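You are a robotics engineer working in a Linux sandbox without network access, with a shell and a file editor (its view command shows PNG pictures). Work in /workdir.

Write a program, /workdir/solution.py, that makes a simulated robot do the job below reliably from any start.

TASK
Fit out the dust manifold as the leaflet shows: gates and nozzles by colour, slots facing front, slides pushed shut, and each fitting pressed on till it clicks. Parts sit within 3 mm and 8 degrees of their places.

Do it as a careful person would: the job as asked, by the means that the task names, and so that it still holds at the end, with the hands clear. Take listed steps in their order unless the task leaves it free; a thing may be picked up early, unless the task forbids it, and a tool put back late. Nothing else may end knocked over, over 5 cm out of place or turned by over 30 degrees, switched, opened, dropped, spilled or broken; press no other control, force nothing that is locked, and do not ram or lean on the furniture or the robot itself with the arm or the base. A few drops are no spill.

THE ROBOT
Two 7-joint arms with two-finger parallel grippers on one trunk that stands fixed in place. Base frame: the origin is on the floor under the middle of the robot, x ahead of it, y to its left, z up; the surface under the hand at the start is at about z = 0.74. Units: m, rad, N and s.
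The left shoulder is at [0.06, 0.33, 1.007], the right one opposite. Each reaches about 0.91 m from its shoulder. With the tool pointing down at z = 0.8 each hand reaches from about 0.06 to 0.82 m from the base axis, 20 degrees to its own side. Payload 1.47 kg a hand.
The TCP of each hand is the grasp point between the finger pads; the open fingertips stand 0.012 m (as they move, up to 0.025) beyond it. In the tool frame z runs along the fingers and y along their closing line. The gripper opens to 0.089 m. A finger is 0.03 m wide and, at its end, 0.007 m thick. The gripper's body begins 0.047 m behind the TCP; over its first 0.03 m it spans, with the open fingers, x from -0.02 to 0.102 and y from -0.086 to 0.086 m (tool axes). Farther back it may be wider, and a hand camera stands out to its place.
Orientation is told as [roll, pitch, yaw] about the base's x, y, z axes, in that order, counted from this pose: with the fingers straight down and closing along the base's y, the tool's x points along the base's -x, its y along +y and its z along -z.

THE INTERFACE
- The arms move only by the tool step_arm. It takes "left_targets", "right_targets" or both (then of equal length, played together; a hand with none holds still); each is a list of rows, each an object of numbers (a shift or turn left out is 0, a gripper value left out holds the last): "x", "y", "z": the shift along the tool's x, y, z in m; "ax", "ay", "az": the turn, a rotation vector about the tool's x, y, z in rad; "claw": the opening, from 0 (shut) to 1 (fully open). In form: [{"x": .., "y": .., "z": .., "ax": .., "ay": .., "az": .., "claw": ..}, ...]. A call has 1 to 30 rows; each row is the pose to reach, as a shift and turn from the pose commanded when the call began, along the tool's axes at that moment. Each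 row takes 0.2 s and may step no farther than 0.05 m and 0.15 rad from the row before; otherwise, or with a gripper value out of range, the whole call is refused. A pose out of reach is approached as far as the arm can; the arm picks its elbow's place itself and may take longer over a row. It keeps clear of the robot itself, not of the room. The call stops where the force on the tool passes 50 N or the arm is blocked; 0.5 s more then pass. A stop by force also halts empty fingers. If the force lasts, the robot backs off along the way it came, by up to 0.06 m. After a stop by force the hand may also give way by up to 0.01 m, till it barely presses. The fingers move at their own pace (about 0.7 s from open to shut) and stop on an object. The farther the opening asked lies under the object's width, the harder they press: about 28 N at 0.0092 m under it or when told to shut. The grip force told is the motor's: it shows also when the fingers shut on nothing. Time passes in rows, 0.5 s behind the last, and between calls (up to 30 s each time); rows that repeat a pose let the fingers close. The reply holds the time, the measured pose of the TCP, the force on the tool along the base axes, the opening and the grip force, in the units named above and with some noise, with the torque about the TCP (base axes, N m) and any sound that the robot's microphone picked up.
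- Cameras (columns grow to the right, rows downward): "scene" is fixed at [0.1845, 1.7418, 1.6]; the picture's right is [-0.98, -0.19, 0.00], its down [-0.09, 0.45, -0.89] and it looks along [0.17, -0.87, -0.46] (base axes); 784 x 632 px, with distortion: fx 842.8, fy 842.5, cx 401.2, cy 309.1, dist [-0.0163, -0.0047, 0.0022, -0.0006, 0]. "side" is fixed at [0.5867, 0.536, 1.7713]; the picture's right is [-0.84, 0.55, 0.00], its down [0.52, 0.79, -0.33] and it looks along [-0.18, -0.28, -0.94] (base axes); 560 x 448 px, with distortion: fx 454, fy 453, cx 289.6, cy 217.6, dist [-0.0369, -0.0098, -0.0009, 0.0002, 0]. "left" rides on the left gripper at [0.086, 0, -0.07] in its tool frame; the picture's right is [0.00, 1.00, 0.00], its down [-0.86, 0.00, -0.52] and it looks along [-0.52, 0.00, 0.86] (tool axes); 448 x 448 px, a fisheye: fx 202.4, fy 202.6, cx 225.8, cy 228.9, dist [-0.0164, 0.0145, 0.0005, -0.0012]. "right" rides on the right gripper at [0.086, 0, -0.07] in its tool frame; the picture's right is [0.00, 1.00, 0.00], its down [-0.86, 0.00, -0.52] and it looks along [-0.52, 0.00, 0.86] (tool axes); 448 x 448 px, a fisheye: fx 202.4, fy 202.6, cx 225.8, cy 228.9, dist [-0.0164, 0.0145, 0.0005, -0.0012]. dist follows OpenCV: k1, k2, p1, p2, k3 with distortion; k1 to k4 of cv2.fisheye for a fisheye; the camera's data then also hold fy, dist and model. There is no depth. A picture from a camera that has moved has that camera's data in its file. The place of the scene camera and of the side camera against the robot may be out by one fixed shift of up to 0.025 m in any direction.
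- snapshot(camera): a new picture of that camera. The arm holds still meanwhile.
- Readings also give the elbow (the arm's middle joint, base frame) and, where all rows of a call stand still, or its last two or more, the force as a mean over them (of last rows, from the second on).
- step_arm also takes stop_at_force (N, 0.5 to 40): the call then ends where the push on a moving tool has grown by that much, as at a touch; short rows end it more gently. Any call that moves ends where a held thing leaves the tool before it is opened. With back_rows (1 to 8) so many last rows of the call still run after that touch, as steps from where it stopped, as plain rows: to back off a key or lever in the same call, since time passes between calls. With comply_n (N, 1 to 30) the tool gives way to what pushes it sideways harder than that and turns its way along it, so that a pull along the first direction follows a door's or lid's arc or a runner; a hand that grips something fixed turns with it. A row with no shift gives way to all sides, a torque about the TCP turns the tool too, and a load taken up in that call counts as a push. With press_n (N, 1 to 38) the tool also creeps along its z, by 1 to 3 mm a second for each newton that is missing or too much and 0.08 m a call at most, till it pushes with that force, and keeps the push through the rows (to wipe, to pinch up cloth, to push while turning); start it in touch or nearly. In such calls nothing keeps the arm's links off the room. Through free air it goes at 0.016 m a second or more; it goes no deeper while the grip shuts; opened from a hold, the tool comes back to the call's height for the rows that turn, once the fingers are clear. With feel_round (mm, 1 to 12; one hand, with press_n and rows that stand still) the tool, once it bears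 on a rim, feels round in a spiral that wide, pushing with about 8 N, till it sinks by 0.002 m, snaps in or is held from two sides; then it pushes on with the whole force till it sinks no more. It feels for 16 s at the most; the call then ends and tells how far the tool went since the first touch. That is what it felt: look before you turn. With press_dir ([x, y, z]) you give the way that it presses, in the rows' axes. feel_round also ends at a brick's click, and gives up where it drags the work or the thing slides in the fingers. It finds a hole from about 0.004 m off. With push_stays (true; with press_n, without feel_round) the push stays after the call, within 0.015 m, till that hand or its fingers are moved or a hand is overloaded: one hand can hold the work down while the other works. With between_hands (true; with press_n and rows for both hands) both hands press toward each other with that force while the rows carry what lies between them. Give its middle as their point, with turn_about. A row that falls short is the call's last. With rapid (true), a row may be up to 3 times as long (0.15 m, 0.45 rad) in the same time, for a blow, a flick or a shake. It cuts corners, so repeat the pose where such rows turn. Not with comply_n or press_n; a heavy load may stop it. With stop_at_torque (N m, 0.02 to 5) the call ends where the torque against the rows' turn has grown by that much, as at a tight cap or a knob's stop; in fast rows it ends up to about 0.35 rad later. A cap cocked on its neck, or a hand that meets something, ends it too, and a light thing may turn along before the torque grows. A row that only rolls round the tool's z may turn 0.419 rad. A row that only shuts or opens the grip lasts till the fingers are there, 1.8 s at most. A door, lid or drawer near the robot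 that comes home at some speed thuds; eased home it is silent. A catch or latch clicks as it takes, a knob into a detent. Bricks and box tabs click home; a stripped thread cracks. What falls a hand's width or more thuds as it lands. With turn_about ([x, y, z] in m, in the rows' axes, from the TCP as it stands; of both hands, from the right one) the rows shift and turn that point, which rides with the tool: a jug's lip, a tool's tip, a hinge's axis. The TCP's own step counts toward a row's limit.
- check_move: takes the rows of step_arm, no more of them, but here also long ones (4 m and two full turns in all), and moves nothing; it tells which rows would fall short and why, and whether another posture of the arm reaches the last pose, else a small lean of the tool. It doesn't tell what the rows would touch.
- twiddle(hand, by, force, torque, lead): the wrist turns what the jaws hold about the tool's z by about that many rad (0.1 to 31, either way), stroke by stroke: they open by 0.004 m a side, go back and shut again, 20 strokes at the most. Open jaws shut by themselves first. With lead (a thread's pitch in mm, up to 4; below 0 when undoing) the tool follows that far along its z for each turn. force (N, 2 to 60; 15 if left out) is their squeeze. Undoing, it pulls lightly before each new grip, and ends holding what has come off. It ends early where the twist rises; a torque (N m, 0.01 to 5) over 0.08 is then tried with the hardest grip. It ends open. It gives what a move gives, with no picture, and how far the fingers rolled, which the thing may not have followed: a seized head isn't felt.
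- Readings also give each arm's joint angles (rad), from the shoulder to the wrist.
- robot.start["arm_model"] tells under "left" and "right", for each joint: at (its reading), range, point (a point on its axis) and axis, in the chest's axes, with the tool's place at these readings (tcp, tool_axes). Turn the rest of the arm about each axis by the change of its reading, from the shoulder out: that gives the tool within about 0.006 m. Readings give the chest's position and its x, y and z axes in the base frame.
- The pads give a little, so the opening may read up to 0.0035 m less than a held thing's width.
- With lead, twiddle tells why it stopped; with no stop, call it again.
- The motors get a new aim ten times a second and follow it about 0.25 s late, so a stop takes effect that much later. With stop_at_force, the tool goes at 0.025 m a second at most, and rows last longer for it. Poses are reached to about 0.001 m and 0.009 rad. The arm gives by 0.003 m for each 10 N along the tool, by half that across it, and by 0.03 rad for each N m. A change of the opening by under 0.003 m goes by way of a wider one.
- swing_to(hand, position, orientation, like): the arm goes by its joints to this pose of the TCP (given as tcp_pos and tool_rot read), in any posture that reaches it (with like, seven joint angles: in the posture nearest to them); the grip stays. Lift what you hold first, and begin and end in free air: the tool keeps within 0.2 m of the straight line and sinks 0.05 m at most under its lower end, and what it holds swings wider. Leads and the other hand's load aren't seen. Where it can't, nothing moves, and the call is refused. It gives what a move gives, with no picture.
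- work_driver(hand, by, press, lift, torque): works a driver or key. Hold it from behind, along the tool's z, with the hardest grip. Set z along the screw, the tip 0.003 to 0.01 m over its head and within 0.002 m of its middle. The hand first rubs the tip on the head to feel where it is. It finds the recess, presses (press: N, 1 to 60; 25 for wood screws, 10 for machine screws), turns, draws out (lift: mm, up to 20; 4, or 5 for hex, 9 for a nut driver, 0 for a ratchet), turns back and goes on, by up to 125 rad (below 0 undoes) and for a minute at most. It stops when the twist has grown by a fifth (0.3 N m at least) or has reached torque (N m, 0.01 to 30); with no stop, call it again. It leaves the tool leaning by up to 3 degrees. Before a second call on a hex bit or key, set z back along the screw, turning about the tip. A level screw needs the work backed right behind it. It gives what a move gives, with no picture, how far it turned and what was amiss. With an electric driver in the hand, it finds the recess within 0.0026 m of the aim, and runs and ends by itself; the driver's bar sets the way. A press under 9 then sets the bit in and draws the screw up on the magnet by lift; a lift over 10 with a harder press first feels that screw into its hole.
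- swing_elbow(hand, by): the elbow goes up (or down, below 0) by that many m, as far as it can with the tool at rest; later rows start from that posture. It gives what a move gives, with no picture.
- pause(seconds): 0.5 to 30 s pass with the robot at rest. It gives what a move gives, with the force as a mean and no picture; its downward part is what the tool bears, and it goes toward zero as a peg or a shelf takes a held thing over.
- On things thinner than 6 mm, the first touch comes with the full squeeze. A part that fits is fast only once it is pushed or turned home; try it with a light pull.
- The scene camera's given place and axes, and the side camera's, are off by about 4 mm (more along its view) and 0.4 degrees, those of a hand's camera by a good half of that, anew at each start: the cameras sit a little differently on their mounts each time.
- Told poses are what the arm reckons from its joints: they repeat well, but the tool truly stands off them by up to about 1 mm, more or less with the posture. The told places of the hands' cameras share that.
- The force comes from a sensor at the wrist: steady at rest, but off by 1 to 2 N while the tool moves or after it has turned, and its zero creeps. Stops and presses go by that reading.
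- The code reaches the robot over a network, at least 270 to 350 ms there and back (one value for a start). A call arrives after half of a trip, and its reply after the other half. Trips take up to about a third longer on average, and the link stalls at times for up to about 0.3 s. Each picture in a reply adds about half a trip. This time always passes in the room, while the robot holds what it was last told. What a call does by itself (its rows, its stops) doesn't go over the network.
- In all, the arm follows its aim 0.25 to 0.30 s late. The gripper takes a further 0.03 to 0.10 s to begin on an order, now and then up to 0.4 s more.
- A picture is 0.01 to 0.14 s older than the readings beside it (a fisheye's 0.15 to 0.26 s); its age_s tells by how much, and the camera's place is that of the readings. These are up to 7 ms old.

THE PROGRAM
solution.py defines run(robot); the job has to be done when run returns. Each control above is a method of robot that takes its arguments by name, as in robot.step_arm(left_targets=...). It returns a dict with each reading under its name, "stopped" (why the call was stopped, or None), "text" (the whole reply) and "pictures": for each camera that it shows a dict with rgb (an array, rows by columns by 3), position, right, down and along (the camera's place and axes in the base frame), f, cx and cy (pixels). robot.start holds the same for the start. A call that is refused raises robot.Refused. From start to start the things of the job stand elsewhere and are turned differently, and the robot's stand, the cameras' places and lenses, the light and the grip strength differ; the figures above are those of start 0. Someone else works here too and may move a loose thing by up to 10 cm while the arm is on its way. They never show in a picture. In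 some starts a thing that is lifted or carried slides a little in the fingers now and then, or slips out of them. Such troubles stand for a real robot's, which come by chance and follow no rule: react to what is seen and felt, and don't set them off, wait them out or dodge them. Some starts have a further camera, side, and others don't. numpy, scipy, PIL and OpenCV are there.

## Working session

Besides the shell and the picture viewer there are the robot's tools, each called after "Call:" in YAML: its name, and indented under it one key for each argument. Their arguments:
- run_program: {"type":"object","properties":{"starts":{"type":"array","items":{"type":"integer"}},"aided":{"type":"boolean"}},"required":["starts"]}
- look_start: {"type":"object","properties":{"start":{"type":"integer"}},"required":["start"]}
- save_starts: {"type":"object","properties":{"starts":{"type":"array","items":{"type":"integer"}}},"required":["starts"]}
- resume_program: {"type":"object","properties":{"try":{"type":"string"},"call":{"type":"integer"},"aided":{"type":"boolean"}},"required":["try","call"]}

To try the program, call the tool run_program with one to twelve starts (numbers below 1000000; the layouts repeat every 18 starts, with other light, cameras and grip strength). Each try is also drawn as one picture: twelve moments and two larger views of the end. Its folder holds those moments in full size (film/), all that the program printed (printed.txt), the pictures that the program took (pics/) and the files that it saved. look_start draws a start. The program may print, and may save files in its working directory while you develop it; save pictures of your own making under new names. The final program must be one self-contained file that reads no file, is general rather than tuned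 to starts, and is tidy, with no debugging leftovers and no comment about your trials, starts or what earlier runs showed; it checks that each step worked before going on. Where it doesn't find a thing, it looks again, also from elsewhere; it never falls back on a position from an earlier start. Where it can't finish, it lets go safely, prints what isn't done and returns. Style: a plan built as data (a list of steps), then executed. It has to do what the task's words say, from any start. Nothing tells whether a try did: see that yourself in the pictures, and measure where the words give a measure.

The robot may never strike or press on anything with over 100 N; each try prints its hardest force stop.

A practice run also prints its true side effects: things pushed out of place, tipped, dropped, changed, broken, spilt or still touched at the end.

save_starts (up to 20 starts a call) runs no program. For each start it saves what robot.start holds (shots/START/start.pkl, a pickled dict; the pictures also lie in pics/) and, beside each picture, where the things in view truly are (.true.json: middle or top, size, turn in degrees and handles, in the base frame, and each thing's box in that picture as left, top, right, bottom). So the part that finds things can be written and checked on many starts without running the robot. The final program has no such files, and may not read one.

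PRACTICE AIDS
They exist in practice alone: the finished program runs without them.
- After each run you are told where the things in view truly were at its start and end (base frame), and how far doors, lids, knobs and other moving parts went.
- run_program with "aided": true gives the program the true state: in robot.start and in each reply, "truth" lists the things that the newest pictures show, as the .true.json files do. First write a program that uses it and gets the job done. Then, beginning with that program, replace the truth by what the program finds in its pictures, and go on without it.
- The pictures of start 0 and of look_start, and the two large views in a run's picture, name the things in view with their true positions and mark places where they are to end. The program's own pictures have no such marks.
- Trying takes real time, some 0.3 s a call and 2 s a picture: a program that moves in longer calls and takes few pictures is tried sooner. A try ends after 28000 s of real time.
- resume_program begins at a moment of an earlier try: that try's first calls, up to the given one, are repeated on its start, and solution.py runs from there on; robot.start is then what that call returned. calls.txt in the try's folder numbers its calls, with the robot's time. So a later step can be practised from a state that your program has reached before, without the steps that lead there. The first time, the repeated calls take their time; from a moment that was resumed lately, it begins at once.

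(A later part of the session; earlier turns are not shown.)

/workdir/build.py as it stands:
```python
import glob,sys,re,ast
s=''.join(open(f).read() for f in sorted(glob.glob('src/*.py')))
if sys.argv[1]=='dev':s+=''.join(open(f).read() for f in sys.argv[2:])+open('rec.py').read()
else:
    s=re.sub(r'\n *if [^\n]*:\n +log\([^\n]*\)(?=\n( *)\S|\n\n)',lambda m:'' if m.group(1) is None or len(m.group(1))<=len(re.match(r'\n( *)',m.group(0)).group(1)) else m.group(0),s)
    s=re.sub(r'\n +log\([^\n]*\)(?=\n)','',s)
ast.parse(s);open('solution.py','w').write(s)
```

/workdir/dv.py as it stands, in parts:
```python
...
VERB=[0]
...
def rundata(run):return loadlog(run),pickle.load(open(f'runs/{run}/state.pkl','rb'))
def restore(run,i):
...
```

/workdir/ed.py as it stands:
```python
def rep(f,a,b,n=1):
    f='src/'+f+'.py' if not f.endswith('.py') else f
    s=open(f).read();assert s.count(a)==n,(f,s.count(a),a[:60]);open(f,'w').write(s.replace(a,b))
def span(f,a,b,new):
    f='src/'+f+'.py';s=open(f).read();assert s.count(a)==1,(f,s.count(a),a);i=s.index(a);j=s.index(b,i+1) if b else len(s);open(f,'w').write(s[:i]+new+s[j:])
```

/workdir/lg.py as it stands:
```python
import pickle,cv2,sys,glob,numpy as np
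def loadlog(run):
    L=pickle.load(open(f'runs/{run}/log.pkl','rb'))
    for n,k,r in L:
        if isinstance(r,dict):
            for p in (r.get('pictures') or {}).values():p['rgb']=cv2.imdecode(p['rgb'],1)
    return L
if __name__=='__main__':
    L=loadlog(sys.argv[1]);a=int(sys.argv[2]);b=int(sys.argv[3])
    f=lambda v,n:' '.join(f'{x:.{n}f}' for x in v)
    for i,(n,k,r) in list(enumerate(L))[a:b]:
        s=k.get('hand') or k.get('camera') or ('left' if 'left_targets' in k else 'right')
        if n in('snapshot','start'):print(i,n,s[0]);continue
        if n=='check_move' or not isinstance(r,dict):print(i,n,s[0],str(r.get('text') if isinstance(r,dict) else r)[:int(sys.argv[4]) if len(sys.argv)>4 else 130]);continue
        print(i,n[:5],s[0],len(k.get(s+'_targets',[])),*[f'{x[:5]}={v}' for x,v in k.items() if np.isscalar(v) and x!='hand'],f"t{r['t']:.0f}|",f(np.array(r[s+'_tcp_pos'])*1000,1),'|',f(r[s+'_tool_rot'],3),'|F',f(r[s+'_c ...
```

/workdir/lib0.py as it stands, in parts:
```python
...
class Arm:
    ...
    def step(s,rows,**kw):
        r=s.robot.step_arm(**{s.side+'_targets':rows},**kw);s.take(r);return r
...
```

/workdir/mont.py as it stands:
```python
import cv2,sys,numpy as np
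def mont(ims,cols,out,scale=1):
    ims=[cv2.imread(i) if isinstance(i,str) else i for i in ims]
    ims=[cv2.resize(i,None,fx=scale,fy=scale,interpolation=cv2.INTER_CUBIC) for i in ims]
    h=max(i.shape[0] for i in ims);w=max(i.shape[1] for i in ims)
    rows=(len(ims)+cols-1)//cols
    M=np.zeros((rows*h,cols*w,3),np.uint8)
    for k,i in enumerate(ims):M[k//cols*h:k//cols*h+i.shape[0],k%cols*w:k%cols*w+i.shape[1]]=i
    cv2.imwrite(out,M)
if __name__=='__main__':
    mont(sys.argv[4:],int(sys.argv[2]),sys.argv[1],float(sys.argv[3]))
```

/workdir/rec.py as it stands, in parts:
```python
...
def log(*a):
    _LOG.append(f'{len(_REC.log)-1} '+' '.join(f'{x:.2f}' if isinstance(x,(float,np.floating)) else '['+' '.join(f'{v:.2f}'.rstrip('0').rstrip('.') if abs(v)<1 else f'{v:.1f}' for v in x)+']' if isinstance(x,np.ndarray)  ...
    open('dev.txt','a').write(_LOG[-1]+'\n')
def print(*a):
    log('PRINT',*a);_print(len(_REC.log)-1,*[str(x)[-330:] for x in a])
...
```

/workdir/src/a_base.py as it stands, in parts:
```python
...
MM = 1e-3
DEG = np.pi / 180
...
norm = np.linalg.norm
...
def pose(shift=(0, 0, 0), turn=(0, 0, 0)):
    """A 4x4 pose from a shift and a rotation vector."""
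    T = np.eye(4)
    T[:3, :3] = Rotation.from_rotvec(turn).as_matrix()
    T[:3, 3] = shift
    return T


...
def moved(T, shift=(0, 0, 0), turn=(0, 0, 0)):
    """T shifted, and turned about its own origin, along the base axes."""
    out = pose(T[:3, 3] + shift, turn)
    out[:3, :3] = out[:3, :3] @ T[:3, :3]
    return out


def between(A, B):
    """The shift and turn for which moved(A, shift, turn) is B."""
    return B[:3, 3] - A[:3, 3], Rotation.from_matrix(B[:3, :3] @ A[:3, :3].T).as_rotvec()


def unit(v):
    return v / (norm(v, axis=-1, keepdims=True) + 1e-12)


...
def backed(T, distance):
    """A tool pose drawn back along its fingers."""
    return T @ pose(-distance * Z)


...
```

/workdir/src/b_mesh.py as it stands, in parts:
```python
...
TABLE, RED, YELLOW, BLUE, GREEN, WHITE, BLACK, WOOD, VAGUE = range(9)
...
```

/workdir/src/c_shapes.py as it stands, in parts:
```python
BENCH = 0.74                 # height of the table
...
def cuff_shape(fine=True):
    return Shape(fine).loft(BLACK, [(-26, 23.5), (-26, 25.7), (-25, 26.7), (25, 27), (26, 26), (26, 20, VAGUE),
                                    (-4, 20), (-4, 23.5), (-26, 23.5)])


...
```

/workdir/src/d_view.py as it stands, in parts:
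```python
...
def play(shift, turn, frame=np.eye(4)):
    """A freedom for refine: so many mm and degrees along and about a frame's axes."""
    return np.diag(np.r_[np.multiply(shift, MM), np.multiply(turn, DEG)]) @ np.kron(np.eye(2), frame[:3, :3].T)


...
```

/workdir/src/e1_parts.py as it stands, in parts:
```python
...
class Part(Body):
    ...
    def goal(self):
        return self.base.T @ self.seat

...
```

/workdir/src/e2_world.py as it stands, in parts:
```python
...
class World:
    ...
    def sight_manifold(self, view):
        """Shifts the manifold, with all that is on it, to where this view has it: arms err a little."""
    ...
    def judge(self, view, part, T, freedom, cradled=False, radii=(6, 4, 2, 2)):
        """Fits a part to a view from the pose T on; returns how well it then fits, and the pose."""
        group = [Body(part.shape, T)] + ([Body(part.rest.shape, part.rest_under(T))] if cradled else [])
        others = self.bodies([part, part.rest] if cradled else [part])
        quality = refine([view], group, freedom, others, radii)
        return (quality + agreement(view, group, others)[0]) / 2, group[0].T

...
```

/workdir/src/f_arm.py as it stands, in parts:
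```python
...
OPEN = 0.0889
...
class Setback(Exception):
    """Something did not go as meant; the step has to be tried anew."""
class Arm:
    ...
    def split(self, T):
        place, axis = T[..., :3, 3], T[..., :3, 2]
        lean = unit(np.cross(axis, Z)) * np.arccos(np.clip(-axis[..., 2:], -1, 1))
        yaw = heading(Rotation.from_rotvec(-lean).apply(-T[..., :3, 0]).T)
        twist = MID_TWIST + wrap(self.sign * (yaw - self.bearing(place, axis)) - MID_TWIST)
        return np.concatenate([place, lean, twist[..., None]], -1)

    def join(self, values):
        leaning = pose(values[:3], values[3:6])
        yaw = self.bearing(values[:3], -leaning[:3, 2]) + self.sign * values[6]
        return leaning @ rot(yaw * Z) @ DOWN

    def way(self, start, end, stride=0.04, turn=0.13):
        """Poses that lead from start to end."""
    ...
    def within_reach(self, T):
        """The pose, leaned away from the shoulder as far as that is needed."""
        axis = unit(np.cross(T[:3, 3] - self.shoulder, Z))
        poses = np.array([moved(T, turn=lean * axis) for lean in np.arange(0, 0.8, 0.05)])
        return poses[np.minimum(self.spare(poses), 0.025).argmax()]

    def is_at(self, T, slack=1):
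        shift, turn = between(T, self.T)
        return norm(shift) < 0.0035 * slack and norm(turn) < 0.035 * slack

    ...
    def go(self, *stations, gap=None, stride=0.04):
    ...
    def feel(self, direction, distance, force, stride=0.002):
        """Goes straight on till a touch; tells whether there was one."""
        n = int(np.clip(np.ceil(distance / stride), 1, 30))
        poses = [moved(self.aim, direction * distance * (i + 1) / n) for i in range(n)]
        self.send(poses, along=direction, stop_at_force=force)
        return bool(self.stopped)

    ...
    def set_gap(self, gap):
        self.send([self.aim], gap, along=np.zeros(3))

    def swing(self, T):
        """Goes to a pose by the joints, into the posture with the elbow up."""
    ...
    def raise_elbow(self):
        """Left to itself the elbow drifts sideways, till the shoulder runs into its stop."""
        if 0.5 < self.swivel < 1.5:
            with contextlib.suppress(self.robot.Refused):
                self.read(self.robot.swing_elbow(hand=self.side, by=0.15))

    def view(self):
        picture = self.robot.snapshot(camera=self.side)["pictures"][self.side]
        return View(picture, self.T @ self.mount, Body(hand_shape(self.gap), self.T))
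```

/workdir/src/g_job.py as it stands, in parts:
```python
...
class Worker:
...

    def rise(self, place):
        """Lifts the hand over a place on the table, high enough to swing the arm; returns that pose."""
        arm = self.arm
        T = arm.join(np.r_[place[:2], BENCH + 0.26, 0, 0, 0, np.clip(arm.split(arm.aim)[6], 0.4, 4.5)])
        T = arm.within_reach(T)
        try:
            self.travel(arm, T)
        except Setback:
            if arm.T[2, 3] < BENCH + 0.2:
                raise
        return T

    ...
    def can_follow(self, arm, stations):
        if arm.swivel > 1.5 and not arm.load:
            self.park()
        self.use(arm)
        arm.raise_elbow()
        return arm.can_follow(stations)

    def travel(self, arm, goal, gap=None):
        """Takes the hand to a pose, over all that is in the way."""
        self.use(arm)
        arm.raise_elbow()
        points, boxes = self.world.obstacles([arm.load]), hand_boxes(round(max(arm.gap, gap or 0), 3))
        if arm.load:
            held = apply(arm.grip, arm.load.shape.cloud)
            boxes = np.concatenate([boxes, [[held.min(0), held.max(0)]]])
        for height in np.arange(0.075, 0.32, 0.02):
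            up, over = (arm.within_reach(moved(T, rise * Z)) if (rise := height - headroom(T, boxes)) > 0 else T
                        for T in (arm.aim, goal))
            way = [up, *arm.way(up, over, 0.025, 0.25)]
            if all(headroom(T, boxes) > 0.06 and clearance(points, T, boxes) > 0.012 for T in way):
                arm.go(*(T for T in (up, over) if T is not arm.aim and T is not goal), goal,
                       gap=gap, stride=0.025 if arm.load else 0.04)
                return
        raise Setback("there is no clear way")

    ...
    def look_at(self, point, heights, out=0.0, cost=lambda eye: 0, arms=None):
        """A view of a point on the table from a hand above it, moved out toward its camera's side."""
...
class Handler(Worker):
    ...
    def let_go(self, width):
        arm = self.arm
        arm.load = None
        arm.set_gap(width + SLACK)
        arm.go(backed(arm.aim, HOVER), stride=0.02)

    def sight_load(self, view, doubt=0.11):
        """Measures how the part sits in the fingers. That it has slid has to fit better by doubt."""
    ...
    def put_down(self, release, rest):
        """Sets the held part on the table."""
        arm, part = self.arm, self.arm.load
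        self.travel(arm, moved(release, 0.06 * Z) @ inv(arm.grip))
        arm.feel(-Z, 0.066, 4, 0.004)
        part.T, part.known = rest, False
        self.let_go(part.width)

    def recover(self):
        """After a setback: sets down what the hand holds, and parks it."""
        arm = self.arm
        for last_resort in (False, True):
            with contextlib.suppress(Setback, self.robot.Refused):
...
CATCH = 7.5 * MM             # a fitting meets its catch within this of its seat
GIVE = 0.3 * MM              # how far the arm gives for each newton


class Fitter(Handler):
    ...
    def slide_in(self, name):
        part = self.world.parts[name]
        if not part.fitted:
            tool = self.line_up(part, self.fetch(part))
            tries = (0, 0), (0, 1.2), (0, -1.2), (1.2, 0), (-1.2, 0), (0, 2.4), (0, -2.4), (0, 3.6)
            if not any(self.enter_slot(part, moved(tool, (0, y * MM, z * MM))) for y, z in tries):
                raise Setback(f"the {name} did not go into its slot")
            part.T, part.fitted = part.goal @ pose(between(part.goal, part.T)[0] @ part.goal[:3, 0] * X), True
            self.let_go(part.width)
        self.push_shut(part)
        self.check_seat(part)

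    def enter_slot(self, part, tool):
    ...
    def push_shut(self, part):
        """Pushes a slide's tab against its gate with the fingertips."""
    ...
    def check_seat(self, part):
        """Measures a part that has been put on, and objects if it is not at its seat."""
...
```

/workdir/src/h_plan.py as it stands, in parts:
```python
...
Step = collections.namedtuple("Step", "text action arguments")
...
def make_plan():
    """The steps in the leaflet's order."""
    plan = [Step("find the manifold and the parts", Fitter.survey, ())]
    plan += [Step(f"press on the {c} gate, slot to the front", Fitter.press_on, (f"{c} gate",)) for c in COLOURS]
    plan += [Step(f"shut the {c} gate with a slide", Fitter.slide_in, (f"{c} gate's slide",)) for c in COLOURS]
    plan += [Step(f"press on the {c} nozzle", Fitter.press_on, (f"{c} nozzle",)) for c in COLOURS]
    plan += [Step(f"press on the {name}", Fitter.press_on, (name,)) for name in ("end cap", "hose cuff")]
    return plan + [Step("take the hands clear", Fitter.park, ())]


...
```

```bash
cd /workdir && cat ed.py && python - <<'E'
from ed import *
rep('c_shapes','''[(-26, 23.5), (-26, 25.7), (-25, 26.7), (25, 27), (26, 26), (26, 20, VAGUE),
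                                    (-4, 20), (-4, 23.5), (-26, 23.5)]''','''[(-26, 23.5), (-26, 26.9), (-8, 26.9), (4, 27.6), (26, 27.5), (26, 20, VAGUE),
                                    (-4, 20), (-4, 23.5), (-26, 23.5)]''')
E
python t11.py cuff > v/o1.txt & python t11.py "red nozzle" > v/o2.txt; wait; paste v/o1.txt v/o2.txt
```

```text
def rep(f,a,b,n=1):
    f='src/'+f+'.py' if not f.endswith('.py') else f
    s=open(f).read();assert s.count(a)==n,(f,s.count(a),a[:60]);open(f,'w').write(s.replace(a,b))
def span(f,a,b,new):
    f='src/'+f+'.py';s=open(f).read();assert s.count(a)==1,(f,s.count(a),a);i=s.index(a);j=s.index(b,i+1) if b else len(s);open(f,'w').write(s[:i]+new+s[j:])
(False, -13.0, 'SEATED') 10 -0.15 sd 0.15	(False, -26.0, 'at grasp') 9 -0.22 sd 0.22
(False, -13.0, 'at grasp') 9 0.15 sd 0.47	(False, -26.0, 'see') 3 -0.87 sd 0.51
(False, -13.0, 'held') 7 0.23 sd 0.16	(False, -13.0, 'at grasp') 13 -0.16 sd 0.56
(False, -13.0, 'see') 48 -0.00 sd 0.26	(False, -13.0, 'see') 11 -0.30 sd 0.32
(False, -0.0, 'SEATED') 10 -0.05 sd 0.15	(False, -0.0, 'at grasp') 4 1.11 sd 0.53
(False, -0.0, 'at grasp') 10 0.36 sd 0.39	(False, -0.0, 'held') 3 0.39 sd 0.18
(False, -0.0, 'see') 48 -0.03 sd 0.16	(False, 13.0, 'SEATED') 4 0.03 sd 0.15
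(False, 13.0, 'SEATED') 10 0.07 sd 0.21	(False, 13.0, 'at grasp') 13 0.11 sd 0.48
(False, 13.0, 'at grasp') 5 0.61 sd 0.34	(False, 13.0, 'held') 11 0.24 sd 0.16
(False, 13.0, 'see') 48 0.11 sd 0.17	(False, 13.0, 'see') 4 0.03 sd 0.60
(True, -26.0, 'SEATED') 10 0.39 sd 0.23	(False, 26.0, 'SEATED') 12 0.10 sd 0.17
(True, -26.0, 'at grasp') 11 -0.17 sd 0.43	(False, 26.0, 'at grasp') 13 -0.00 sd 0.66
(True, -26.0, 'held') 12 -0.28 sd 0.44	(False, 26.0, 'held') 11 0.11 sd 0.14
(True, -26.0, 'see') 48 -0.11 sd 0.27	(False, 26.0, 'see') 11 -0.11 sd 0.42
(True, 26.0, 'SEATED') 10 0.46 sd 0.32	(True, -29.0, 'at grasp') 13 -0.22 sd 0.42
(True, 26.0, 'at grasp') 11 0.08 sd 0.48	(True, -29.0, 'held') 12 0.21 sd 0.22
(True, 26.0, 'held') 12 0.07 sd 0.69	(True, -29.0, 'see') 12 -0.23 sd 0.60
(True, 26.0, 'see') 48 -0.25 sd 0.65	(True, -10.0, 'SEATED') 12 0.37 sd 0.13
	(True, -10.0, 'at grasp') 13 0.18 sd 0.56
	(True, -10.0, 'see') 12 -0.10 sd 0.24
	(True, 26.0, 'SEATED') 13 -0.19 sd 0.27
	(True, 26.0, 'at grasp') 6 -0.09 sd 0.51
	(True, 26.0, 'held') 6 -0.10 sd 0.21
	(True, 26.0, 'see') 11 -0.32 sd 0.40
	(True, 29.0, 'SEATED') 13 -0.09 sd 0.40
	(True, 29.0, 'at grasp') 13 0.03 sd 0.34
	(True, 29.0, 'held') 12 0.02 sd 0.27
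	(True, 29.0, 'see') 12 -0.25 sd 0.27
```

```bash
cd /workdir && cat > t12.py <<'E'
from dv import *
import os,re
VERB[0]=0
for d in sorted(sum((glob.glob(f'runs/{p}_*') for p in sys.argv[1].split(',')),[])):
    run=os.path.basename(d);L,S=rundata(run);done=set()
    for i,s in S.items():
        n=s['load']
        if not n or n in done or not re.search(sys.argv[2],n):continue
        done.add(n);F,v,tr=restore(run,i);F.world.sight_manifold(v);VERB[0]=1;print(run,i,end='');F.sight_load(v);VERB[0]=0
E
python t12.py 008,009 cuff | sed 's/  */ /g'
```

```text
008_start10 501 held 0.74 [ 0.25 -0.02 -0.53] [0.03 0.55 0.18] 0.76 [ 0.41 -0.01 -0.77] [ 0. 0.96 -0. ]
008_start12 262 held 0.92 [ 0.51 -0.03 0.35] [ 0.05 0.07 -0.09] 0.93 [ 0.32 -0.04 0.45] [-0. -0.25 -0. ]
008_start13 250 held 0.59 [0.62 0.03 0.08] [ 0. -0.02 -0.03] 0.63 [0.44 0.02 0.99] [-0. -3.04 -0. ]
008_start2 341 held 0.70 [ 0.06 -0.01 -0.22] [0.02 0.62 0.16] 0.73 [ 0.14 0. -0.34] [-0. 0.96 -0. ]
008_start4 283 held 0.60 [ 1.23 -0.02 0.25] [-0. 0.07 0.07] 0.62 [0.93 0.16 1.28] [ 0. -3.18 0. ]
008_start5 269 held 0.78 [1. 0.04 0.3 ] [ 0.02 0.11 -0.12] 0.80 [0.71 0.04 0.5 ] [0. 0.86 0. ]
008_start7 304 held 0.66 [-0.18 -0.06 -0.72] [ 0. -0.35 -0. ] 0.69 [-0.01 -0.03 -0.96] [ 0. -0.34 -0. ]
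008_start8 269 held 0.77 [0.93 0.05 0.19] [ 0.01 0.11 -0.05] 0.79 [0.74 0.05 0.17] [-0. 1.02 0. ]
008_start9 256 held 0.69 [ 1.21 -0.06 0.17] [-0. 0.08 0.1 ] 0.69 [ 1.08 -0.05 0.18] [-0. 0.59 0. ]
009_start14 271 held 0.75 [ 0.92 -0.01 -0.93] [0.03 0.54 0.16] 0.80 [ 1.06 0.02 -1.16] [-0. 0.78 -0. ]
009_start4 258 held 0.61 [ 0.25 -0.06 0.14] [-0. 0.01 -0.03] 0.62 [0.04 0.06 0.45] [ 0. -0.74 -0. ]
009_start6 278 held 0.71 [ 0.75 -0. -0.01] [-0.01 0. -0. ] 0.69 [0.61 0.02 0.47] [-0. -1.49 0. ]
```

```bash
cd /workdir && python - <<'E'
from ed import *
rep('f_arm','''    def is_at(self, T, slack=1):''','''    def aloft(self, T, place=None):
        """A pose with the twist of T that is high enough to swing the arm: over a place, else drawn in from T."""
        if place is None:
            place = self.shoulder + 0.4 * unit((T[:3, 3] - self.shoulder) * (1, 1, 0))
        twist = np.clip(self.split(T)[6], 0.4, 4.5)
        return self.within_reach(self.join(np.r_[place[:2], BENCH + 0.26, 0, 0, 0, twist]))

    def is_at(self, T, slack=1):''')
span('g_job','    def rise(self, place):','    def travel(','''    def rise(self, place=None):
        """Lifts the hand high enough to swing the arm; returns that pose."""
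        arm, T = self.arm, self.arm.aloft(self.arm.aim, place)
        try:
            self.travel(arm, T)
        except Setback:
            if arm.T[2, 3] < BENCH + 0.2:
                raise
        return T

    def park(self):
        arm = self.arm
        if arm and not arm.is_at(arm.parking):
            self.rise()
            arm.swing(arm.parking)
        self.arm = None

    def use(self, arm, goal):
        """Makes an arm the working one, ready to set out for a goal."""
        if arm is not self.arm:
            self.park()
            self.arm = arm
            arm.swing(arm.aloft(goal))
        elif arm.swivel > 1.5 and not arm.load:
            arm.swivel = 0
            self.rise()
            arm.swing(arm.aloft(goal))
        arm.raise_elbow()

    def can_follow(self, arm, stations):
        self.use(arm, stations[0])
        return arm.can_follow(stations)

''')
rep('g_job','''        self.use(arm)
        arm.raise_elbow()
        points, boxes''','''        self.use(arm, goal)
        points, boxes''')
rep('g_job','''            self.let_go(part.width)
        self.check_seat(part)

    def press_home''','''            self.let_go(part.width)
            self.check_seat(part, self.arm.view())
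        else:
            self.check_seat(part)

    def press_home''')
E
grep -n "let_go" src/g_job.py
```

```text
298:            self.let_go(max(width, arm.gap))
307:    def let_go(self, width):
334:        self.let_go(part.width)
387:            self.let_go(part.width)
432:            self.let_go(part.width)
```

```bash
cd /workdir && python - <<'E'
from ed import *
span('g_job','    def use(self, arm, goal):','    def travel(','''    def use(self, arm, goal):
        """Makes an arm the working one, ready to set out for a goal."""
        if arm is not self.arm:
            self.park()
            self.arm = arm
            with contextlib.suppress(self.robot.Refused):
                arm.swing(arm.aloft(goal))
        arm.raise_elbow()

    def can_follow(self, arm, stations):
        if arm.swivel > 1.5 and not arm.load:
            self.park()
        self.use(arm, stations[0])
        return arm.can_follow(stations)

''')
rep('g_job','''            self.let_go(part.width)
            self.check_seat(part, self.arm.view())
        else:
            self.check_seat(part)

    def press_home''','''            self.let_go(part.width)
        self.check_seat(part, self.glance())

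    def press_home''')
rep('g_job','''        self.push_shut(part)
        self.check_seat(part)
''','''        self.push_shut(part)
        self.check_seat(part, self.glance())
''')
span('g_job','''        arm = self.arm
        start = arm.aim
        for force in (6, 8, 11):''',None,'''        arm = self.arm
        shut = moved(arm.aim, run_up * way)

        def left():
            return between(arm.T, shut)[0] @ way

        for force in (6, 8, 11):
            if left() > 0.8 * MM:
                arm.feel(way, left() + 0.004, force, 0.0015)
        log(" pushed", left() * 1e3)
        ajar = max(left(), 0)
        part.T = moved(part.goal, -ajar * way)
        arm.go(moved(arm.aim, -0.008 * way))
        arm.go(backed(arm.aim, 0.05), gap=OPEN)
        if ajar > TOLERANCE:
            raise Setback(f"the {part.name} did not shut")

    def glance(self):
        """A view from where the working hand is, with the fingers out of the way."""
        if self.arm:
            self.arm.set_gap(OPEN)
            return self.arm.view()

    def sight_fitted(self, view, part):
        """The pose in which a view shows a part at its seat or short of it, or None."""
        world, freedom = self.world, play(0.5 + 2.5 * abs(part.way), (0.2, 0.2, 3), part.goal)
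        fits = [world.judge(view, part, part.goal @ pose(-short * part.way), freedom)
                for short in np.arange(0, part.short + CATCH, 0.006)]
        score, T = max(fits, key=lambda fit: fit[0] + 0.1 * (fit is fits[0]))
        log("SEATED", part.name, score, between(part.goal, T)[0] * 1e3, between(part.goal, T)[1] / DEG)
        return T if score > 0.6 else None

    def check_seat(self, part, view):
        """Measures a fitted part, from elsewhere too if need be; returns the view that shows it on its seat."""
        world, eyes, point = self.world, [], part.goal[:3, 3] - 0.04 * X

        def cost(eye):
            return sum(2 * (norm(eye - other) < 0.08) for other in eyes) + 10 * (eye - point)[0]

        for _ in range(3):
            view = view or self.look_at(point, [0.2, 0.24], 0.03, cost)
            world.sight_manifold(view)
            T = self.sight_fitted(view, part)
            if T is not None and norm(between(part.goal, T)[0]) < TOLERANCE:
                part.T = moved(part.goal, turn=between(part.goal, T)[1] * Z * isinstance(part, Gate))
                return view
            eyes, view = [*eyes, view.eye], None
        part.known = part.fitted = T is not None
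        part.T = T if part.fitted else part.T
        raise Setback(f"the {part.name} is not on its seat")

    def inspect(self, names):
        """Looks the whole over, and fits anew what has come off or open."""
        view = None
        for part in map(self.world.parts.get, names):
            try:
                view = self.check_seat(part, view)
            except Setback:
                (self.slide_in if isinstance(part, Slide) else self.press_on)(part.name)
                view = None

''')
rep('g_job','''GIVE = 0.3 * MM              # how far the arm gives for each newton
''','''GIVE = 0.3 * MM              # how far the arm gives for each newton
TOLERANCE = 3 * MM
''')
rep('g_job','''                part.T = moved(part.goal, turn=between(part.goal, T)[1] * Z * isinstance(part, Gate))
''','''                part.T = moved(part.goal, turn=between(part.goal, T)[1] * Z * isinstance(part, Gate))
                part.known = part.fitted = True
''')
rep('h_plan','''    return plan + [Step("take the hands clear"''','''    plan += [Step("look the work over", Fitter.inspect, ([step.arguments[0] for step in plan[1:]],))]
    return plan + [Step("take the hands clear"''')
E
python build.py dev && python -c "import solution"
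```

```text
(no output)
```

Call:
run_program:
  starts: [3,7,10,11,13,15,16,17,18,19,20,21]
  aided: true

```text
start 3: the program ran to its end; ended at 682 s after 314 calls; force stops 0; side effects: none; picture: runs/010_start3/film.png
truly, at the start (base frame, m): gate slide middle [0.602, 0.004, 0.751], turned 131.0 degrees; gate slide middle [0.553, 0.145, 0.751], turned 21.0 degrees; gate slide middle [0.485, 0.058, 0.751], turned 167.0 degrees; blast gate middle [0.597, 0.259, 0.765], turned 150.0 degrees; hose nozzle middle [0.472, -0.263, 0.769], turned -70.0 degrees; blast gate middle [0.57, 0.449, 0.765], turned -96.0 degrees; hose nozzle middle [0.476, -0.135, 0.767], turned -128.0 degrees; blast gate middle [0.484, 0.304, 0.765], turned -146.0 degrees; hose nozzle middle [0.608, -0.329, 0.765], turned 70.0 degrees; pipe end cap middle [0.712, 0.393, 0.773], turned -8.0 degrees; vacuum hose cuff middle [0.59, -0.224, 0.773], turned 46.0 degrees; pipe rest middle [0.59, -0.224, 0.746], turned -58.0 degrees
truly, at the end (base frame, m): gate slide middle [0.684, 0.04, 0.848], turned -90.0 degrees; gate slide middle [0.684, -0.055, 0.848], turned -90.0 degrees; gate slide middle [0.684, 0.135, 0.848], turned -90.0 degrees; blast gate middle [0.69, 0.135, 0.839], turned -90.0 degrees; hose nozzle middle [0.69, 0.133, 0.876], turned -23.0 degrees; blast gate middle [0.69, 0.04, 0.839], turned -90.0 degrees; hose nozzle middle [0.691, 0.04, 0.874], turned -96.0 degrees; blast gate middle [0.69, -0.055, 0.839], turned -90.0 degrees; hose nozzle middle [0.69, -0.055, 0.872], turned -20.0 degrees; pipe end cap middle [0.69, 0.204, 0.782], turned 179.0 degrees; vacuum hose cuff middle [0.69, -0.136, 0.782], turned 0.0 degrees
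99 press on the blue gate, slot to the front: the left arm did not get there: it fell short
171 shut the blue gate with a slide: the blue gate's slide left the fingers
314 The manifold is fitted out.
314 calls 315 pics 59 cpu 69

start 7: the program ran to its end; ended at 612 s after 297 calls; force stops 0; side effects: none; picture: runs/010_start7/film.png
truly, at the start (base frame, m): gate slide middle [0.442, 0.291, 0.751], turned -116.0 degrees; gate slide middle [0.334, 0.149, 0.751], turned -33.0 degrees; gate slide middle [0.49, -0.021, 0.751], turned -88.0 degrees; blast gate middle [0.439, 0.379, 0.765], turned 80.0 degrees; hose nozzle middle [0.348, -0.097, 0.769], turned -57.0 degrees; blast gate middle [0.502, 0.571, 0.765], turned -116.0 degrees; hose nozzle middle [0.415, 0.003, 0.767], turned -7.0 degrees; blast gate middle [0.313, 0.384, 0.765], turned -61.0 degrees; hose nozzle middle [0.435, -0.271, 0.765], turned -119.0 degrees; pipe end cap middle [0.558, 0.465, 0.773], turned 41.0 degrees; vacuum hose cuff middle [0.59, -0.089, 0.773], turned 25.0 degrees; pipe rest middle [0.59, -0.089, 0.746], turned -79.0 degrees
truly, at the end (base frame, m): gate slide middle [0.534, 0.14, 0.848], turned -90.0 degrees; gate slide middle [0.534, 0.045, 0.848], turned -90.0 degrees; gate slide middle [0.534, 0.235, 0.848], turned -90.0 degrees; blast gate middle [0.54, 0.235, 0.839], turned -90.0 degrees; hose nozzle middle [0.54, 0.235, 0.875], turned -26.0 degrees; blast gate middle [0.54, 0.14, 0.839], turned -90.0 degrees; hose nozzle middle [0.54, 0.14, 0.873], turned 22.0 degrees; blast gate middle [0.54, 0.045, 0.839], turned -90.0 degrees; hose nozzle middle [0.54, 0.045, 0.871], turned -74.0 degrees; pipe end cap middle [0.54, 0.304, 0.782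], turned 0.0 degrees; vacuum hose cuff middle [0.54, -0.036, 0.782], turned 179.0 degrees; pipe rest middle [0.558, 0.465, 0.746], turned -69.0 degrees
112 shut the red gate with a slide: the red gate's slide has slid too far in the fingers
297 The manifold is fitted out.
297 calls 298 pics 60 cpu 76

start 10: the program ran to its end; ended at 626 s after 284 calls; force stops 0; side effects: none; picture: runs/010_start10/film.png
truly, at the start (base frame, m): gate slide middle [0.467, 0.222, 0.751], turned 9.0 degrees; gate slide middle [0.597, 0.087, 0.751], turned 55.0 degrees; gate slide middle [0.47, 0.135, 0.751], turned 57.0 degrees; blast gate middle [0.596, 0.255, 0.765], turned -87.0 degrees; hose nozzle middle [0.524, -0.091, 0.769], turned -168.0 degrees; blast gate middle [0.656, 0.52, 0.765], turned -86.0 degrees; hose nozzle middle [0.609, -0.096, 0.767], turned 98.0 degrees; blast gate middle [0.455, 0.396, 0.765], turned -82.0 degrees; hose nozzle middle [0.516, -0.276, 0.765], turned -175.0 degrees; pipe end cap middle [0.627, 0.376, 0.773], turned 39.0 degrees; vacuum hose cuff middle [0.636, -0.229, 0.773], turned 28.0 degrees; pipe rest middle [0.636, -0.229, 0.746], turned -77.0 degrees; pipe rest middle [0.627, 0.376, 0.746], turned -70.0 degrees
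truly, at the end (base frame, m): gate slide middle [0.684, 0.09, 0.848], turned -90.0 degrees; gate slide middle [0.684, 0.185, 0.848], turned -90.0 degrees; gate slide middle [0.685, -0.005, 0.848], turned -90.0 degrees; blast gate middle [0.69, 0.185, 0.839], turned -90.0 degrees; hose nozzle middle [0.69, 0.184, 0.876], turned -138.0 degrees; blast gate middle [0.69, 0.09, 0.839], turned -90.0 degrees; hose nozzle middle [0.69, 0.09, 0.873], turned 127.0 degrees; blast gate middle [0.69, -0.005, 0.839], turned -90.0 degrees; hose nozzle middle [0.69, -0.005, 0.872], turned 94.0 degrees; pipe end cap middle [0.69, 0.254, 0.782], turned 0.0 degrees; vacuum hose cuff middle [0.69, -0.086, 0.782], turned 2.0 degrees
284 The manifold is fitted out.
284 calls 285 pics 54 cpu 71

start 11: the program ran to its end; ended at 676 s after 318 calls; force stops 0; side effects: none; picture: runs/010_start11/film.png
truly, at the start (base frame, m): gate slide middle [0.356, 0.323, 0.751], turned 142.0 degrees; gate slide middle [0.483, 0.121, 0.751], turned -43.0 degrees; gate slide middle [0.361, 0.11, 0.751], turned -6.0 degrees; blast gate middle [0.488, 0.367, 0.765], turned -90.0 degrees; hose nozzle middle [0.382, -0.001, 0.769], turned -124.0 degrees; blast gate middle [0.493, 0.564, 0.765], turned -87.0 degrees; hose nozzle middle [0.475, -0.073, 0.767], turned -121.0 degrees; blast gate middle [0.39, 0.419, 0.765], turned -93.0 degrees; hose nozzle middle [0.444, -0.222, 0.765], turned -76.0 degrees; pipe end cap middle [0.507, 0.457, 0.773], turned 55.0 degrees; vacuum hose cuff middle [0.673, -0.055, 0.773], turned 15.0 degrees; leaflet middle [0.747, 0.307, 0.873], turned -84.0 degrees; pipe rest middle [0.507, 0.457, 0.746], turned -55.0 degrees
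truly, at the end (base frame, m): gate slide middle [0.584, 0.19, 0.848], turned -90.0 degrees; gate slide middle [0.584, 0.285, 0.848], turned -90.0 degrees; gate slide middle [0.584, 0.095, 0.848], turned -90.0 degrees; blast gate middle [0.59, 0.285, 0.839], turned -90.0 degrees; hose nozzle middle [0.59, 0.285, 0.875], turned -95.0 degrees; blast gate middle [0.59, 0.19, 0.839], turned -90.0 degrees; hose nozzle middle [0.59, 0.19, 0.873], turned -93.0 degrees; blast gate middle [0.59, 0.095, 0.839], turned -90.0 degrees; hose nozzle middle [0.591, 0.095, 0.872], turned -32.0 degrees; pipe end cap middle [0.59, 0.354, 0.782], turned 180.0 degrees; vacuum hose cuff middle [0.59, 0.014, 0.782], turned -180.0 degrees; pipe rest middle [0.507, 0.457, 0.746], turned -55.0 degrees
155 shut the yellow gate with a slide: the yellow gate's slide did not go into its slot
318 The manifold is fitted out.
318 calls 319 pics 58 cpu 73

start 13: the program ran to its end; ended at 606 s after 275 calls; force stops 0; side effects: none; picture: runs/010_start13/film.png
truly, at the start (base frame, m): gate slide middle [0.377, 0.289, 0.751], turned -140.0 degrees; gate slide middle [0.358, 0.194, 0.751], turned -64.0 degrees; gate slide middle [0.47, 0.188, 0.751], turned -81.0 degrees; blast gate middle [0.512, 0.295, 0.765], turned -76.0 degrees; hose nozzle middle [0.394, -0.073, 0.769], turned -8.0 degrees; blast gate middle [0.46, 0.568, 0.765], turned 179.0 degrees; hose nozzle middle [0.525, 0.016, 0.767], turned -61.0 degrees; blast gate middle [0.447, 0.382, 0.765], turned -86.0 degrees; hose nozzle middle [0.434, -0.204, 0.765], turned -36.0 degrees; pipe end cap middle [0.567, 0.43, 0.773], turned 36.0 degrees; vacuum hose cuff middle [0.526, -0.145, 0.773], turned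 -10.0 degrees; pipe rest middle [0.567, 0.43, 0.746], turned -74.0 degrees; pipe rest middle [0.526, -0.145, 0.746], turned -115.0 degrees; leaflet middle [0.832, 0.296, 0.873], turned -97.0 degrees
truly, at the end (base frame, m): gate slide middle [0.584, 0.19, 0.848], turned -90.0 degrees; gate slide middle [0.584, 0.095, 0.848], turned -90.0 degrees; gate slide middle [0.584, 0.285, 0.848], turned -90.0 degrees; blast gate middle [0.59, 0.285, 0.839], turned -90.0 degrees; hose nozzle middle [0.59, 0.285, 0.875], turned 22.0 degrees; blast gate middle [0.59, 0.19, 0.839], turned -90.0 degrees; hose nozzle middle [0.59, 0.19, 0.873], turned -92.0 degrees; blast gate middle [0.59, 0.095, 0.839], turned -90.0 degrees; hose nozzle middle [0.59, 0.095, 0.871], turned 9.0 degrees; pipe end cap middle [0.59, 0.354, 0.782], turned 0.0 degrees; vacuum hose cuff middle [0.59, 0.014, 0.782], turned 180.0 degrees; pipe rest middle [0.567, 0.43, 0.746], turned -74.0 degrees
275 The manifold is fitted out.
275 calls 276 pics 55 cpu 75

start 15: the program ran to its end; ended at 620 s after 293 calls; force stops 0; side effects: none; picture: runs/010_start15/film.png
truly, at the start (base frame, m): gate slide middle [0.528, 0.308, 0.751], turned -107.0 degrees; gate slide middle [0.432, 0.367, 0.751], turned 123.0 degrees; gate slide middle [0.473, 0.186, 0.751], turned -53.0 degrees; blast gate middle [0.526, 0.425, 0.765], turned -115.0 degrees; hose nozzle middle [0.445, 0.036, 0.769], turned -89.0 degrees; blast gate middle [0.565, 0.67, 0.765], turned -89.0 degrees; hose nozzle middle [0.555, 0.086, 0.767], turned 155.0 degrees; blast gate middle [0.438, 0.528, 0.765], turned -52.0 degrees; hose nozzle middle [0.556, -0.125, 0.765], turned -144.0 degrees; pipe end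 cap middle [0.736, 0.539, 0.773], turned 53.0 degrees; vacuum hose cuff middle [0.673, -0.02, 0.773], turned -9.0 degrees
truly, at the end (base frame, m): gate slide middle [0.634, 0.335, 0.848], turned -90.0 degrees; gate slide middle [0.634, 0.145, 0.848], turned -90.0 degrees; gate slide middle [0.634, 0.24, 0.848], turned -90.0 degrees; blast gate middle [0.64, 0.335, 0.839], turned -90.0 degrees; hose nozzle middle [0.64, 0.335, 0.875], turned -60.0 degrees; blast gate middle [0.64, 0.24, 0.839], turned -90.0 degrees; hose nozzle middle [0.64, 0.24, 0.873], turned 140.0 degrees; blast gate middle [0.64, 0.145, 0.839], turned -90.0 degrees; hose nozzle middle [0.64, 0.145, 0.871], turned -113.0 degrees; pipe end cap middle [0.64, 0.404, 0.782], turned 0.0 degrees; vacuum hose cuff middle [0.64, 0.064, 0.782], turned -180.0 degrees
134 shut the yellow gate with a slide: the yellow gate's slide left the fingers
293 The manifold is fitted out.
293 calls 294 pics 59 cpu 87

start 16: the program ran to its end; ended at 688 s after 383 calls; force stops 0; side effects: dm nozzle blue on the floor; picture: runs/010_start16/film.png
truly, at the start (base frame, m): gate slide middle [0.592, 0.181, 0.751], turned 103.0 degrees; gate slide middle [0.635, 0.11, 0.751], turned -83.0 degrees; gate slide middle [0.594, 0.021, 0.751], turned 167.0 degrees; blast gate middle [0.576, 0.294, 0.765], turned -85.0 degrees; hose nozzle middle [0.548, -0.153, 0.769], turned -80.0 degrees; blast gate middle [0.647, 0.495, 0.765], turned -97.0 degrees; hose nozzle middle [0.637, -0.085, 0.767], turned -89.0 degrees; blast gate middle [0.564, 0.373, 0.765], turned -90.0 degrees; hose nozzle middle [0.534, -0.303, 0.765], turned -48.0 degrees; pipe end cap middle [0.696, 0.33, 0.773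], turned 48.0 degrees; vacuum hose cuff middle [0.701, -0.271, 0.773], turned 48.0 degrees
truly, at the end (base frame, m): gate slide middle [0.734, -0.005, 0.848], turned -90.0 degrees; gate slide middle [0.734, 0.09, 0.848], turned -89.0 degrees; gate slide middle [0.734, 0.185, 0.848], turned -90.0 degrees; blast gate middle [0.74, 0.185, 0.839], turned -90.0 degrees; hose nozzle middle [0.74, 0.185, 0.875], turned -50.0 degrees; blast gate middle [0.74, 0.09, 0.839], turned -89.0 degrees; hose nozzle middle [0.74, 0.09, 0.873], turned -74.0 degrees; blast gate middle [0.74, -0.005, 0.839], turned -90.0 degrees; hose nozzle middle [-0.21, -0.735, 0.023], turned 35.0 degrees; pipe end cap middle [0.696, 0.33, 0.773], turned 48.0 degrees; vacuum hose cuff middle [0.701, -0.271, 0.773], turned 48.0 degrees
224 press on the blue nozzle: the blue nozzle left the fingers
264 press on the blue nozzle: the blue nozzle is not in sight
303 press on the blue nozzle: the blue nozzle is not in sight
342 press on the blue nozzle: the blue nozzle is not in sight
381 press on the blue nozzle: the blue nozzle is not in sight
383 Not done: press on the blue nozzle; press on the end cap; press on the hose cuff; look the work over; take the hands clear
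383 calls 384 pics 89 cpu 61

start 17: the program ran to its end; ended at 595 s after 279 calls; force stops 0; side effects: none; picture: runs/010_start17/film.png
truly, at the start (base frame, m): gate slide middle [0.455, 0.287, 0.751], turned -85.0 degrees; gate slide middle [0.565, 0.202, 0.751], turned -125.0 degrees; gate slide middle [0.508, 0.085, 0.751], turned -96.0 degrees; blast gate middle [0.548, 0.369, 0.765], turned -89.0 degrees; hose nozzle middle [0.493, -0.089, 0.769], turned -74.0 degrees; blast gate middle [0.664, 0.567, 0.765], turned 177.0 degrees; hose nozzle middle [0.592, 0.054, 0.767], turned -97.0 degrees; blast gate middle [0.466, 0.396, 0.765], turned -85.0 degrees; hose nozzle middle [0.607, -0.106, 0.765], turned -69.0 degrees; pipe end cap middle [0.674, 0.44, 0.773], turned -19.0 degrees; vacuum hose cuff middle [0.71, -0.085, 0.773], turned 11.0 degrees
truly, at the end (base frame, m): gate slide middle [0.684, 0.19, 0.848], turned -90.0 degrees; gate slide middle [0.684, 0.095, 0.848], turned -90.0 degrees; gate slide middle [0.684, 0.286, 0.848], turned -90.0 degrees; blast gate middle [0.69, 0.285, 0.839], turned -90.0 degrees; hose nozzle middle [0.69, 0.284, 0.877], turned -44.0 degrees; blast gate middle [0.69, 0.19, 0.839], turned -90.0 degrees; hose nozzle middle [0.69, 0.19, 0.874], turned -80.0 degrees; blast gate middle [0.69, 0.095, 0.839], turned -90.0 degrees; hose nozzle middle [0.69, 0.095, 0.871], turned -39.0 degrees; pipe end cap middle [0.69, 0.354, 0.782], turned 179.0 degrees; vacuum hose cuff middle [0.69, 0.014, 0.782], turned 0.0 degrees
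279 The manifold is fitted out.
279 calls 280 pics 55 cpu 67

start 18: the program ran to its end; ended at 629 s after 310 calls; force stops 0; side effects: none; picture: runs/010_start18/film.png
truly, at the start (base frame, m): gate slide middle [0.406, 0.336, 0.751], turned -180.0 degrees; gate slide middle [0.37, 0.238, 0.751], turned -70.0 degrees; gate slide middle [0.474, 0.254, 0.751], turned -51.0 degrees; blast gate middle [0.515, 0.477, 0.765], turned -169.0 degrees; hose nozzle middle [0.476, 0.117, 0.769], turned 119.0 degrees; blast gate middle [0.409, 0.665, 0.765], turned -81.0 degrees; hose nozzle middle [0.52, 0.037, 0.767], turned 10.0 degrees; blast gate middle [0.387, 0.424, 0.765], turned -55.0 degrees; hose nozzle middle [0.478, -0.114, 0.765], turned 133.0 degrees; pipe end cap middle [0.555, 0.603, 0.773], turned 9.0 degrees; vacuum hose cuff middle [0.611, -0.011, 0.773], turned -13.0 degrees; leaflet middle [0.787, 0.28, 0.873], turned -106.0 degrees; pipe rest middle [0.611, -0.011, 0.746], turned -118.0 degrees; pipe rest middle [0.555, 0.603, 0.746], turned -101.0 degrees
truly, at the end (base frame, m): gate slide middle [0.584, 0.24, 0.848], turned -90.0 degrees; gate slide middle [0.584, 0.144, 0.848], turned -90.0 degrees; gate slide middle [0.584, 0.335, 0.848], turned -90.0 degrees; blast gate middle [0.59, 0.335, 0.839], turned -90.0 degrees; hose nozzle middle [0.59, 0.335, 0.875], turned 134.0 degrees; blast gate middle [0.59, 0.24, 0.839], turned -90.0 degrees; hose nozzle middle [0.59, 0.24, 0.873], turned 39.0 degrees; blast gate middle [0.59, 0.145, 0.839], turned -90.0 degrees; hose nozzle middle [0.59, 0.145, 0.872], turned 161.0 degrees; pipe end cap middle [0.59, 0.404, 0.782], turned 180.0 degrees; vacuum hose cuff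 middle [0.59, 0.064, 0.782], turned 179.0 degrees; pipe rest middle [0.555, 0.603, 0.746], turned -101.0 degrees
310 The manifold is fitted out.
310 calls 311 pics 62 cpu 82

start 19: the program ran to its end; ended at 786 s after 380 calls; force stops 0; side effects: none; picture: runs/010_start19/film.png
truly, at the start (base frame, m): gate slide middle [0.341, 0.246, 0.751], turned -59.0 degrees; gate slide middle [0.482, 0.256, 0.751], turned -117.0 degrees; gate slide middle [0.357, 0.143, 0.751], turned -113.0 degrees; blast gate middle [0.496, 0.381, 0.765], turned -14.0 degrees; hose nozzle middle [0.363, -0.153, 0.769], turned -68.0 degrees; blast gate middle [0.337, 0.516, 0.765], turned -108.0 degrees; hose nozzle middle [0.346, 0.04, 0.767], turned -116.0 degrees; blast gate middle [0.415, 0.38, 0.765], turned 0.0 degrees; hose nozzle middle [0.449, -0.093, 0.765], turned 143.0 degrees; pipe end cap middle [0.478, 0.503, 0.773], turned 13.0 degrees; vacuum hose cuff middle [0.524, -0.206, 0.773], turned 28.0 degrees; pipe rest middle [0.524, -0.206, 0.746], turned -76.0 degrees
truly, at the end (base frame, m): gate slide middle [0.534, 0.14, 0.848], turned -90.0 degrees; gate slide middle [0.534, 0.235, 0.848], turned -90.0 degrees; gate slide middle [0.534, 0.046, 0.848], turned -90.0 degrees; blast gate middle [0.54, 0.235, 0.839], turned -90.0 degrees; hose nozzle middle [0.54, 0.235, 0.875], turned -69.0 degrees; blast gate middle [0.54, 0.14, 0.839], turned -90.0 degrees; hose nozzle middle [0.54, 0.14, 0.873], turned -86.0 degrees; blast gate middle [0.54, 0.045, 0.839], turned -90.0 degrees; hose nozzle middle [0.54, 0.045, 0.872], turned 172.0 degrees; pipe end cap middle [0.54, 0.304, 0.782], turned 0.0 degrees; vacuum hose cuff middle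 [0.546, -0.049, 0.774], turned 119.0 degrees; pipe rest middle [0.478, 0.503, 0.746], turned -97.0 degrees
130 shut the red gate with a slide: the red gate's slide has slid too far in the fingers
200 shut the blue gate with a slide: the blue gate's slide left the fingers
323 press on the hose cuff: the hose cuff left the fingers
332 press on the hose cuff: the hose cuff is not in sight
345 press on the hose cuff: the hose cuff is not in sight
365 press on the hose cuff: the hose cuff is not in sight
378 press on the hose cuff: the hose cuff is not in sight
380 Not done: press on the hose cuff; look the work over; take the hands clear
380 calls 381 pics 77 cpu 108

start 20: the program ran to its end; ended at 696 s after 345 calls; force stops 0; side effects: none; picture: runs/010_start20/film.png
truly, at the start (base frame, m): gate slide middle [0.566, 0.188, 0.751], turned -68.0 degrees; gate slide middle [0.61, 0.036, 0.751], turned 9.0 degrees; gate slide middle [0.528, 0.06, 0.751], turned 94.0 degrees; blast gate middle [0.47, 0.331, 0.765], turned -103.0 degrees; hose nozzle middle [0.587, -0.139, 0.769], turned -120.0 degrees; blast gate middle [0.59, 0.392, 0.765], turned -79.0 degrees; hose nozzle middle [0.454, -0.023, 0.767], turned -62.0 degrees; blast gate middle [0.591, 0.301, 0.765], turned -59.0 degrees; hose nozzle middle [0.629, -0.231, 0.765], turned 130.0 degrees; pipe end cap middle [0.664, 0.536, 0.773], turned 32.0 degrees; vacuum hose cuff middle [0.689, -0.13, 0.773], turned 26.0 degrees; pipe rest middle [0.69, -0.13, 0.746], turned -78.0 degrees
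truly, at the end (base frame, m): gate slide middle [0.685, 0.046, 0.849], turned -94.0 degrees; gate slide middle [0.684, 0.14, 0.848], turned -90.0 degrees; gate slide middle [0.684, 0.235, 0.848], turned -90.0 degrees; blast gate middle [0.69, 0.235, 0.839], turned -90.0 degrees; hose nozzle middle [0.69, 0.234, 0.877], turned -92.0 degrees; blast gate middle [0.69, 0.14, 0.839], turned -90.0 degrees; hose nozzle middle [0.69, 0.14, 0.873], turned -31.0 degrees; blast gate middle [0.69, 0.045, 0.84], turned -93.0 degrees; hose nozzle middle [0.691, 0.047, 0.874], turned 171.0 degrees; pipe end cap middle [0.69, 0.304, 0.782], turned 1.0 degrees; vacuum hose cuff middle [0.69, -0.036, 0.782], turned 0.0 degrees
111 shut the red gate with a slide: the red gate's slide left the fingers
184 shut the blue gate with a slide: the blue gate's slide left the fingers
345 The manifold is fitted out.
345 calls 346 pics 67 cpu 77

start 21: the program ran to its end; ended at 642 s after 291 calls; force stops 0; side effects: none; picture: runs/010_start21/film.png
truly, at the start (base frame, m): gate slide middle [0.602, 0.005, 0.751], turned 131.0 degrees; gate slide middle [0.553, 0.146, 0.751], turned 21.0 degrees; gate slide middle [0.485, 0.058, 0.751], turned 167.0 degrees; blast gate middle [0.597, 0.26, 0.765], turned 150.0 degrees; hose nozzle middle [0.472, -0.263, 0.769], turned -70.0 degrees; blast gate middle [0.57, 0.449, 0.765], turned -96.0 degrees; hose nozzle middle [0.476, -0.135, 0.767], turned -128.0 degrees; blast gate middle [0.484, 0.304, 0.765], turned -146.0 degrees; hose nozzle middle [0.608, -0.328, 0.765], turned 70.0 degrees; pipe end cap middle [0.712, 0.394, 0.773], turned -8.0 degrees; vacuum hose cuff middle [0.59, -0.224, 0.773], turned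 46.0 degrees; pipe rest middle [0.59, -0.224, 0.746], turned -58.0 degrees
truly, at the end (base frame, m): gate slide middle [0.684, 0.041, 0.848], turned -90.0 degrees; gate slide middle [0.685, -0.055, 0.848], turned -90.0 degrees; gate slide middle [0.684, 0.135, 0.848], turned -90.0 degrees; blast gate middle [0.69, 0.135, 0.839], turned -90.0 degrees; hose nozzle middle [0.69, 0.134, 0.876], turned -26.0 degrees; blast gate middle [0.69, 0.04, 0.839], turned -90.0 degrees; hose nozzle middle [0.69, 0.04, 0.873], turned -96.0 degrees; blast gate middle [0.69, -0.055, 0.839], turned -90.0 degrees; hose nozzle middle [0.691, -0.055, 0.872], turned -19.0 degrees; pipe end cap middle [0.69, 0.204, 0.782], turned 0.0 degrees; vacuum hose cuff middle [0.69, -0.136, 0.782], turned 0.0 degrees
291 The manifold is fitted out.
291 calls 292 pics 56 cpu 70
```

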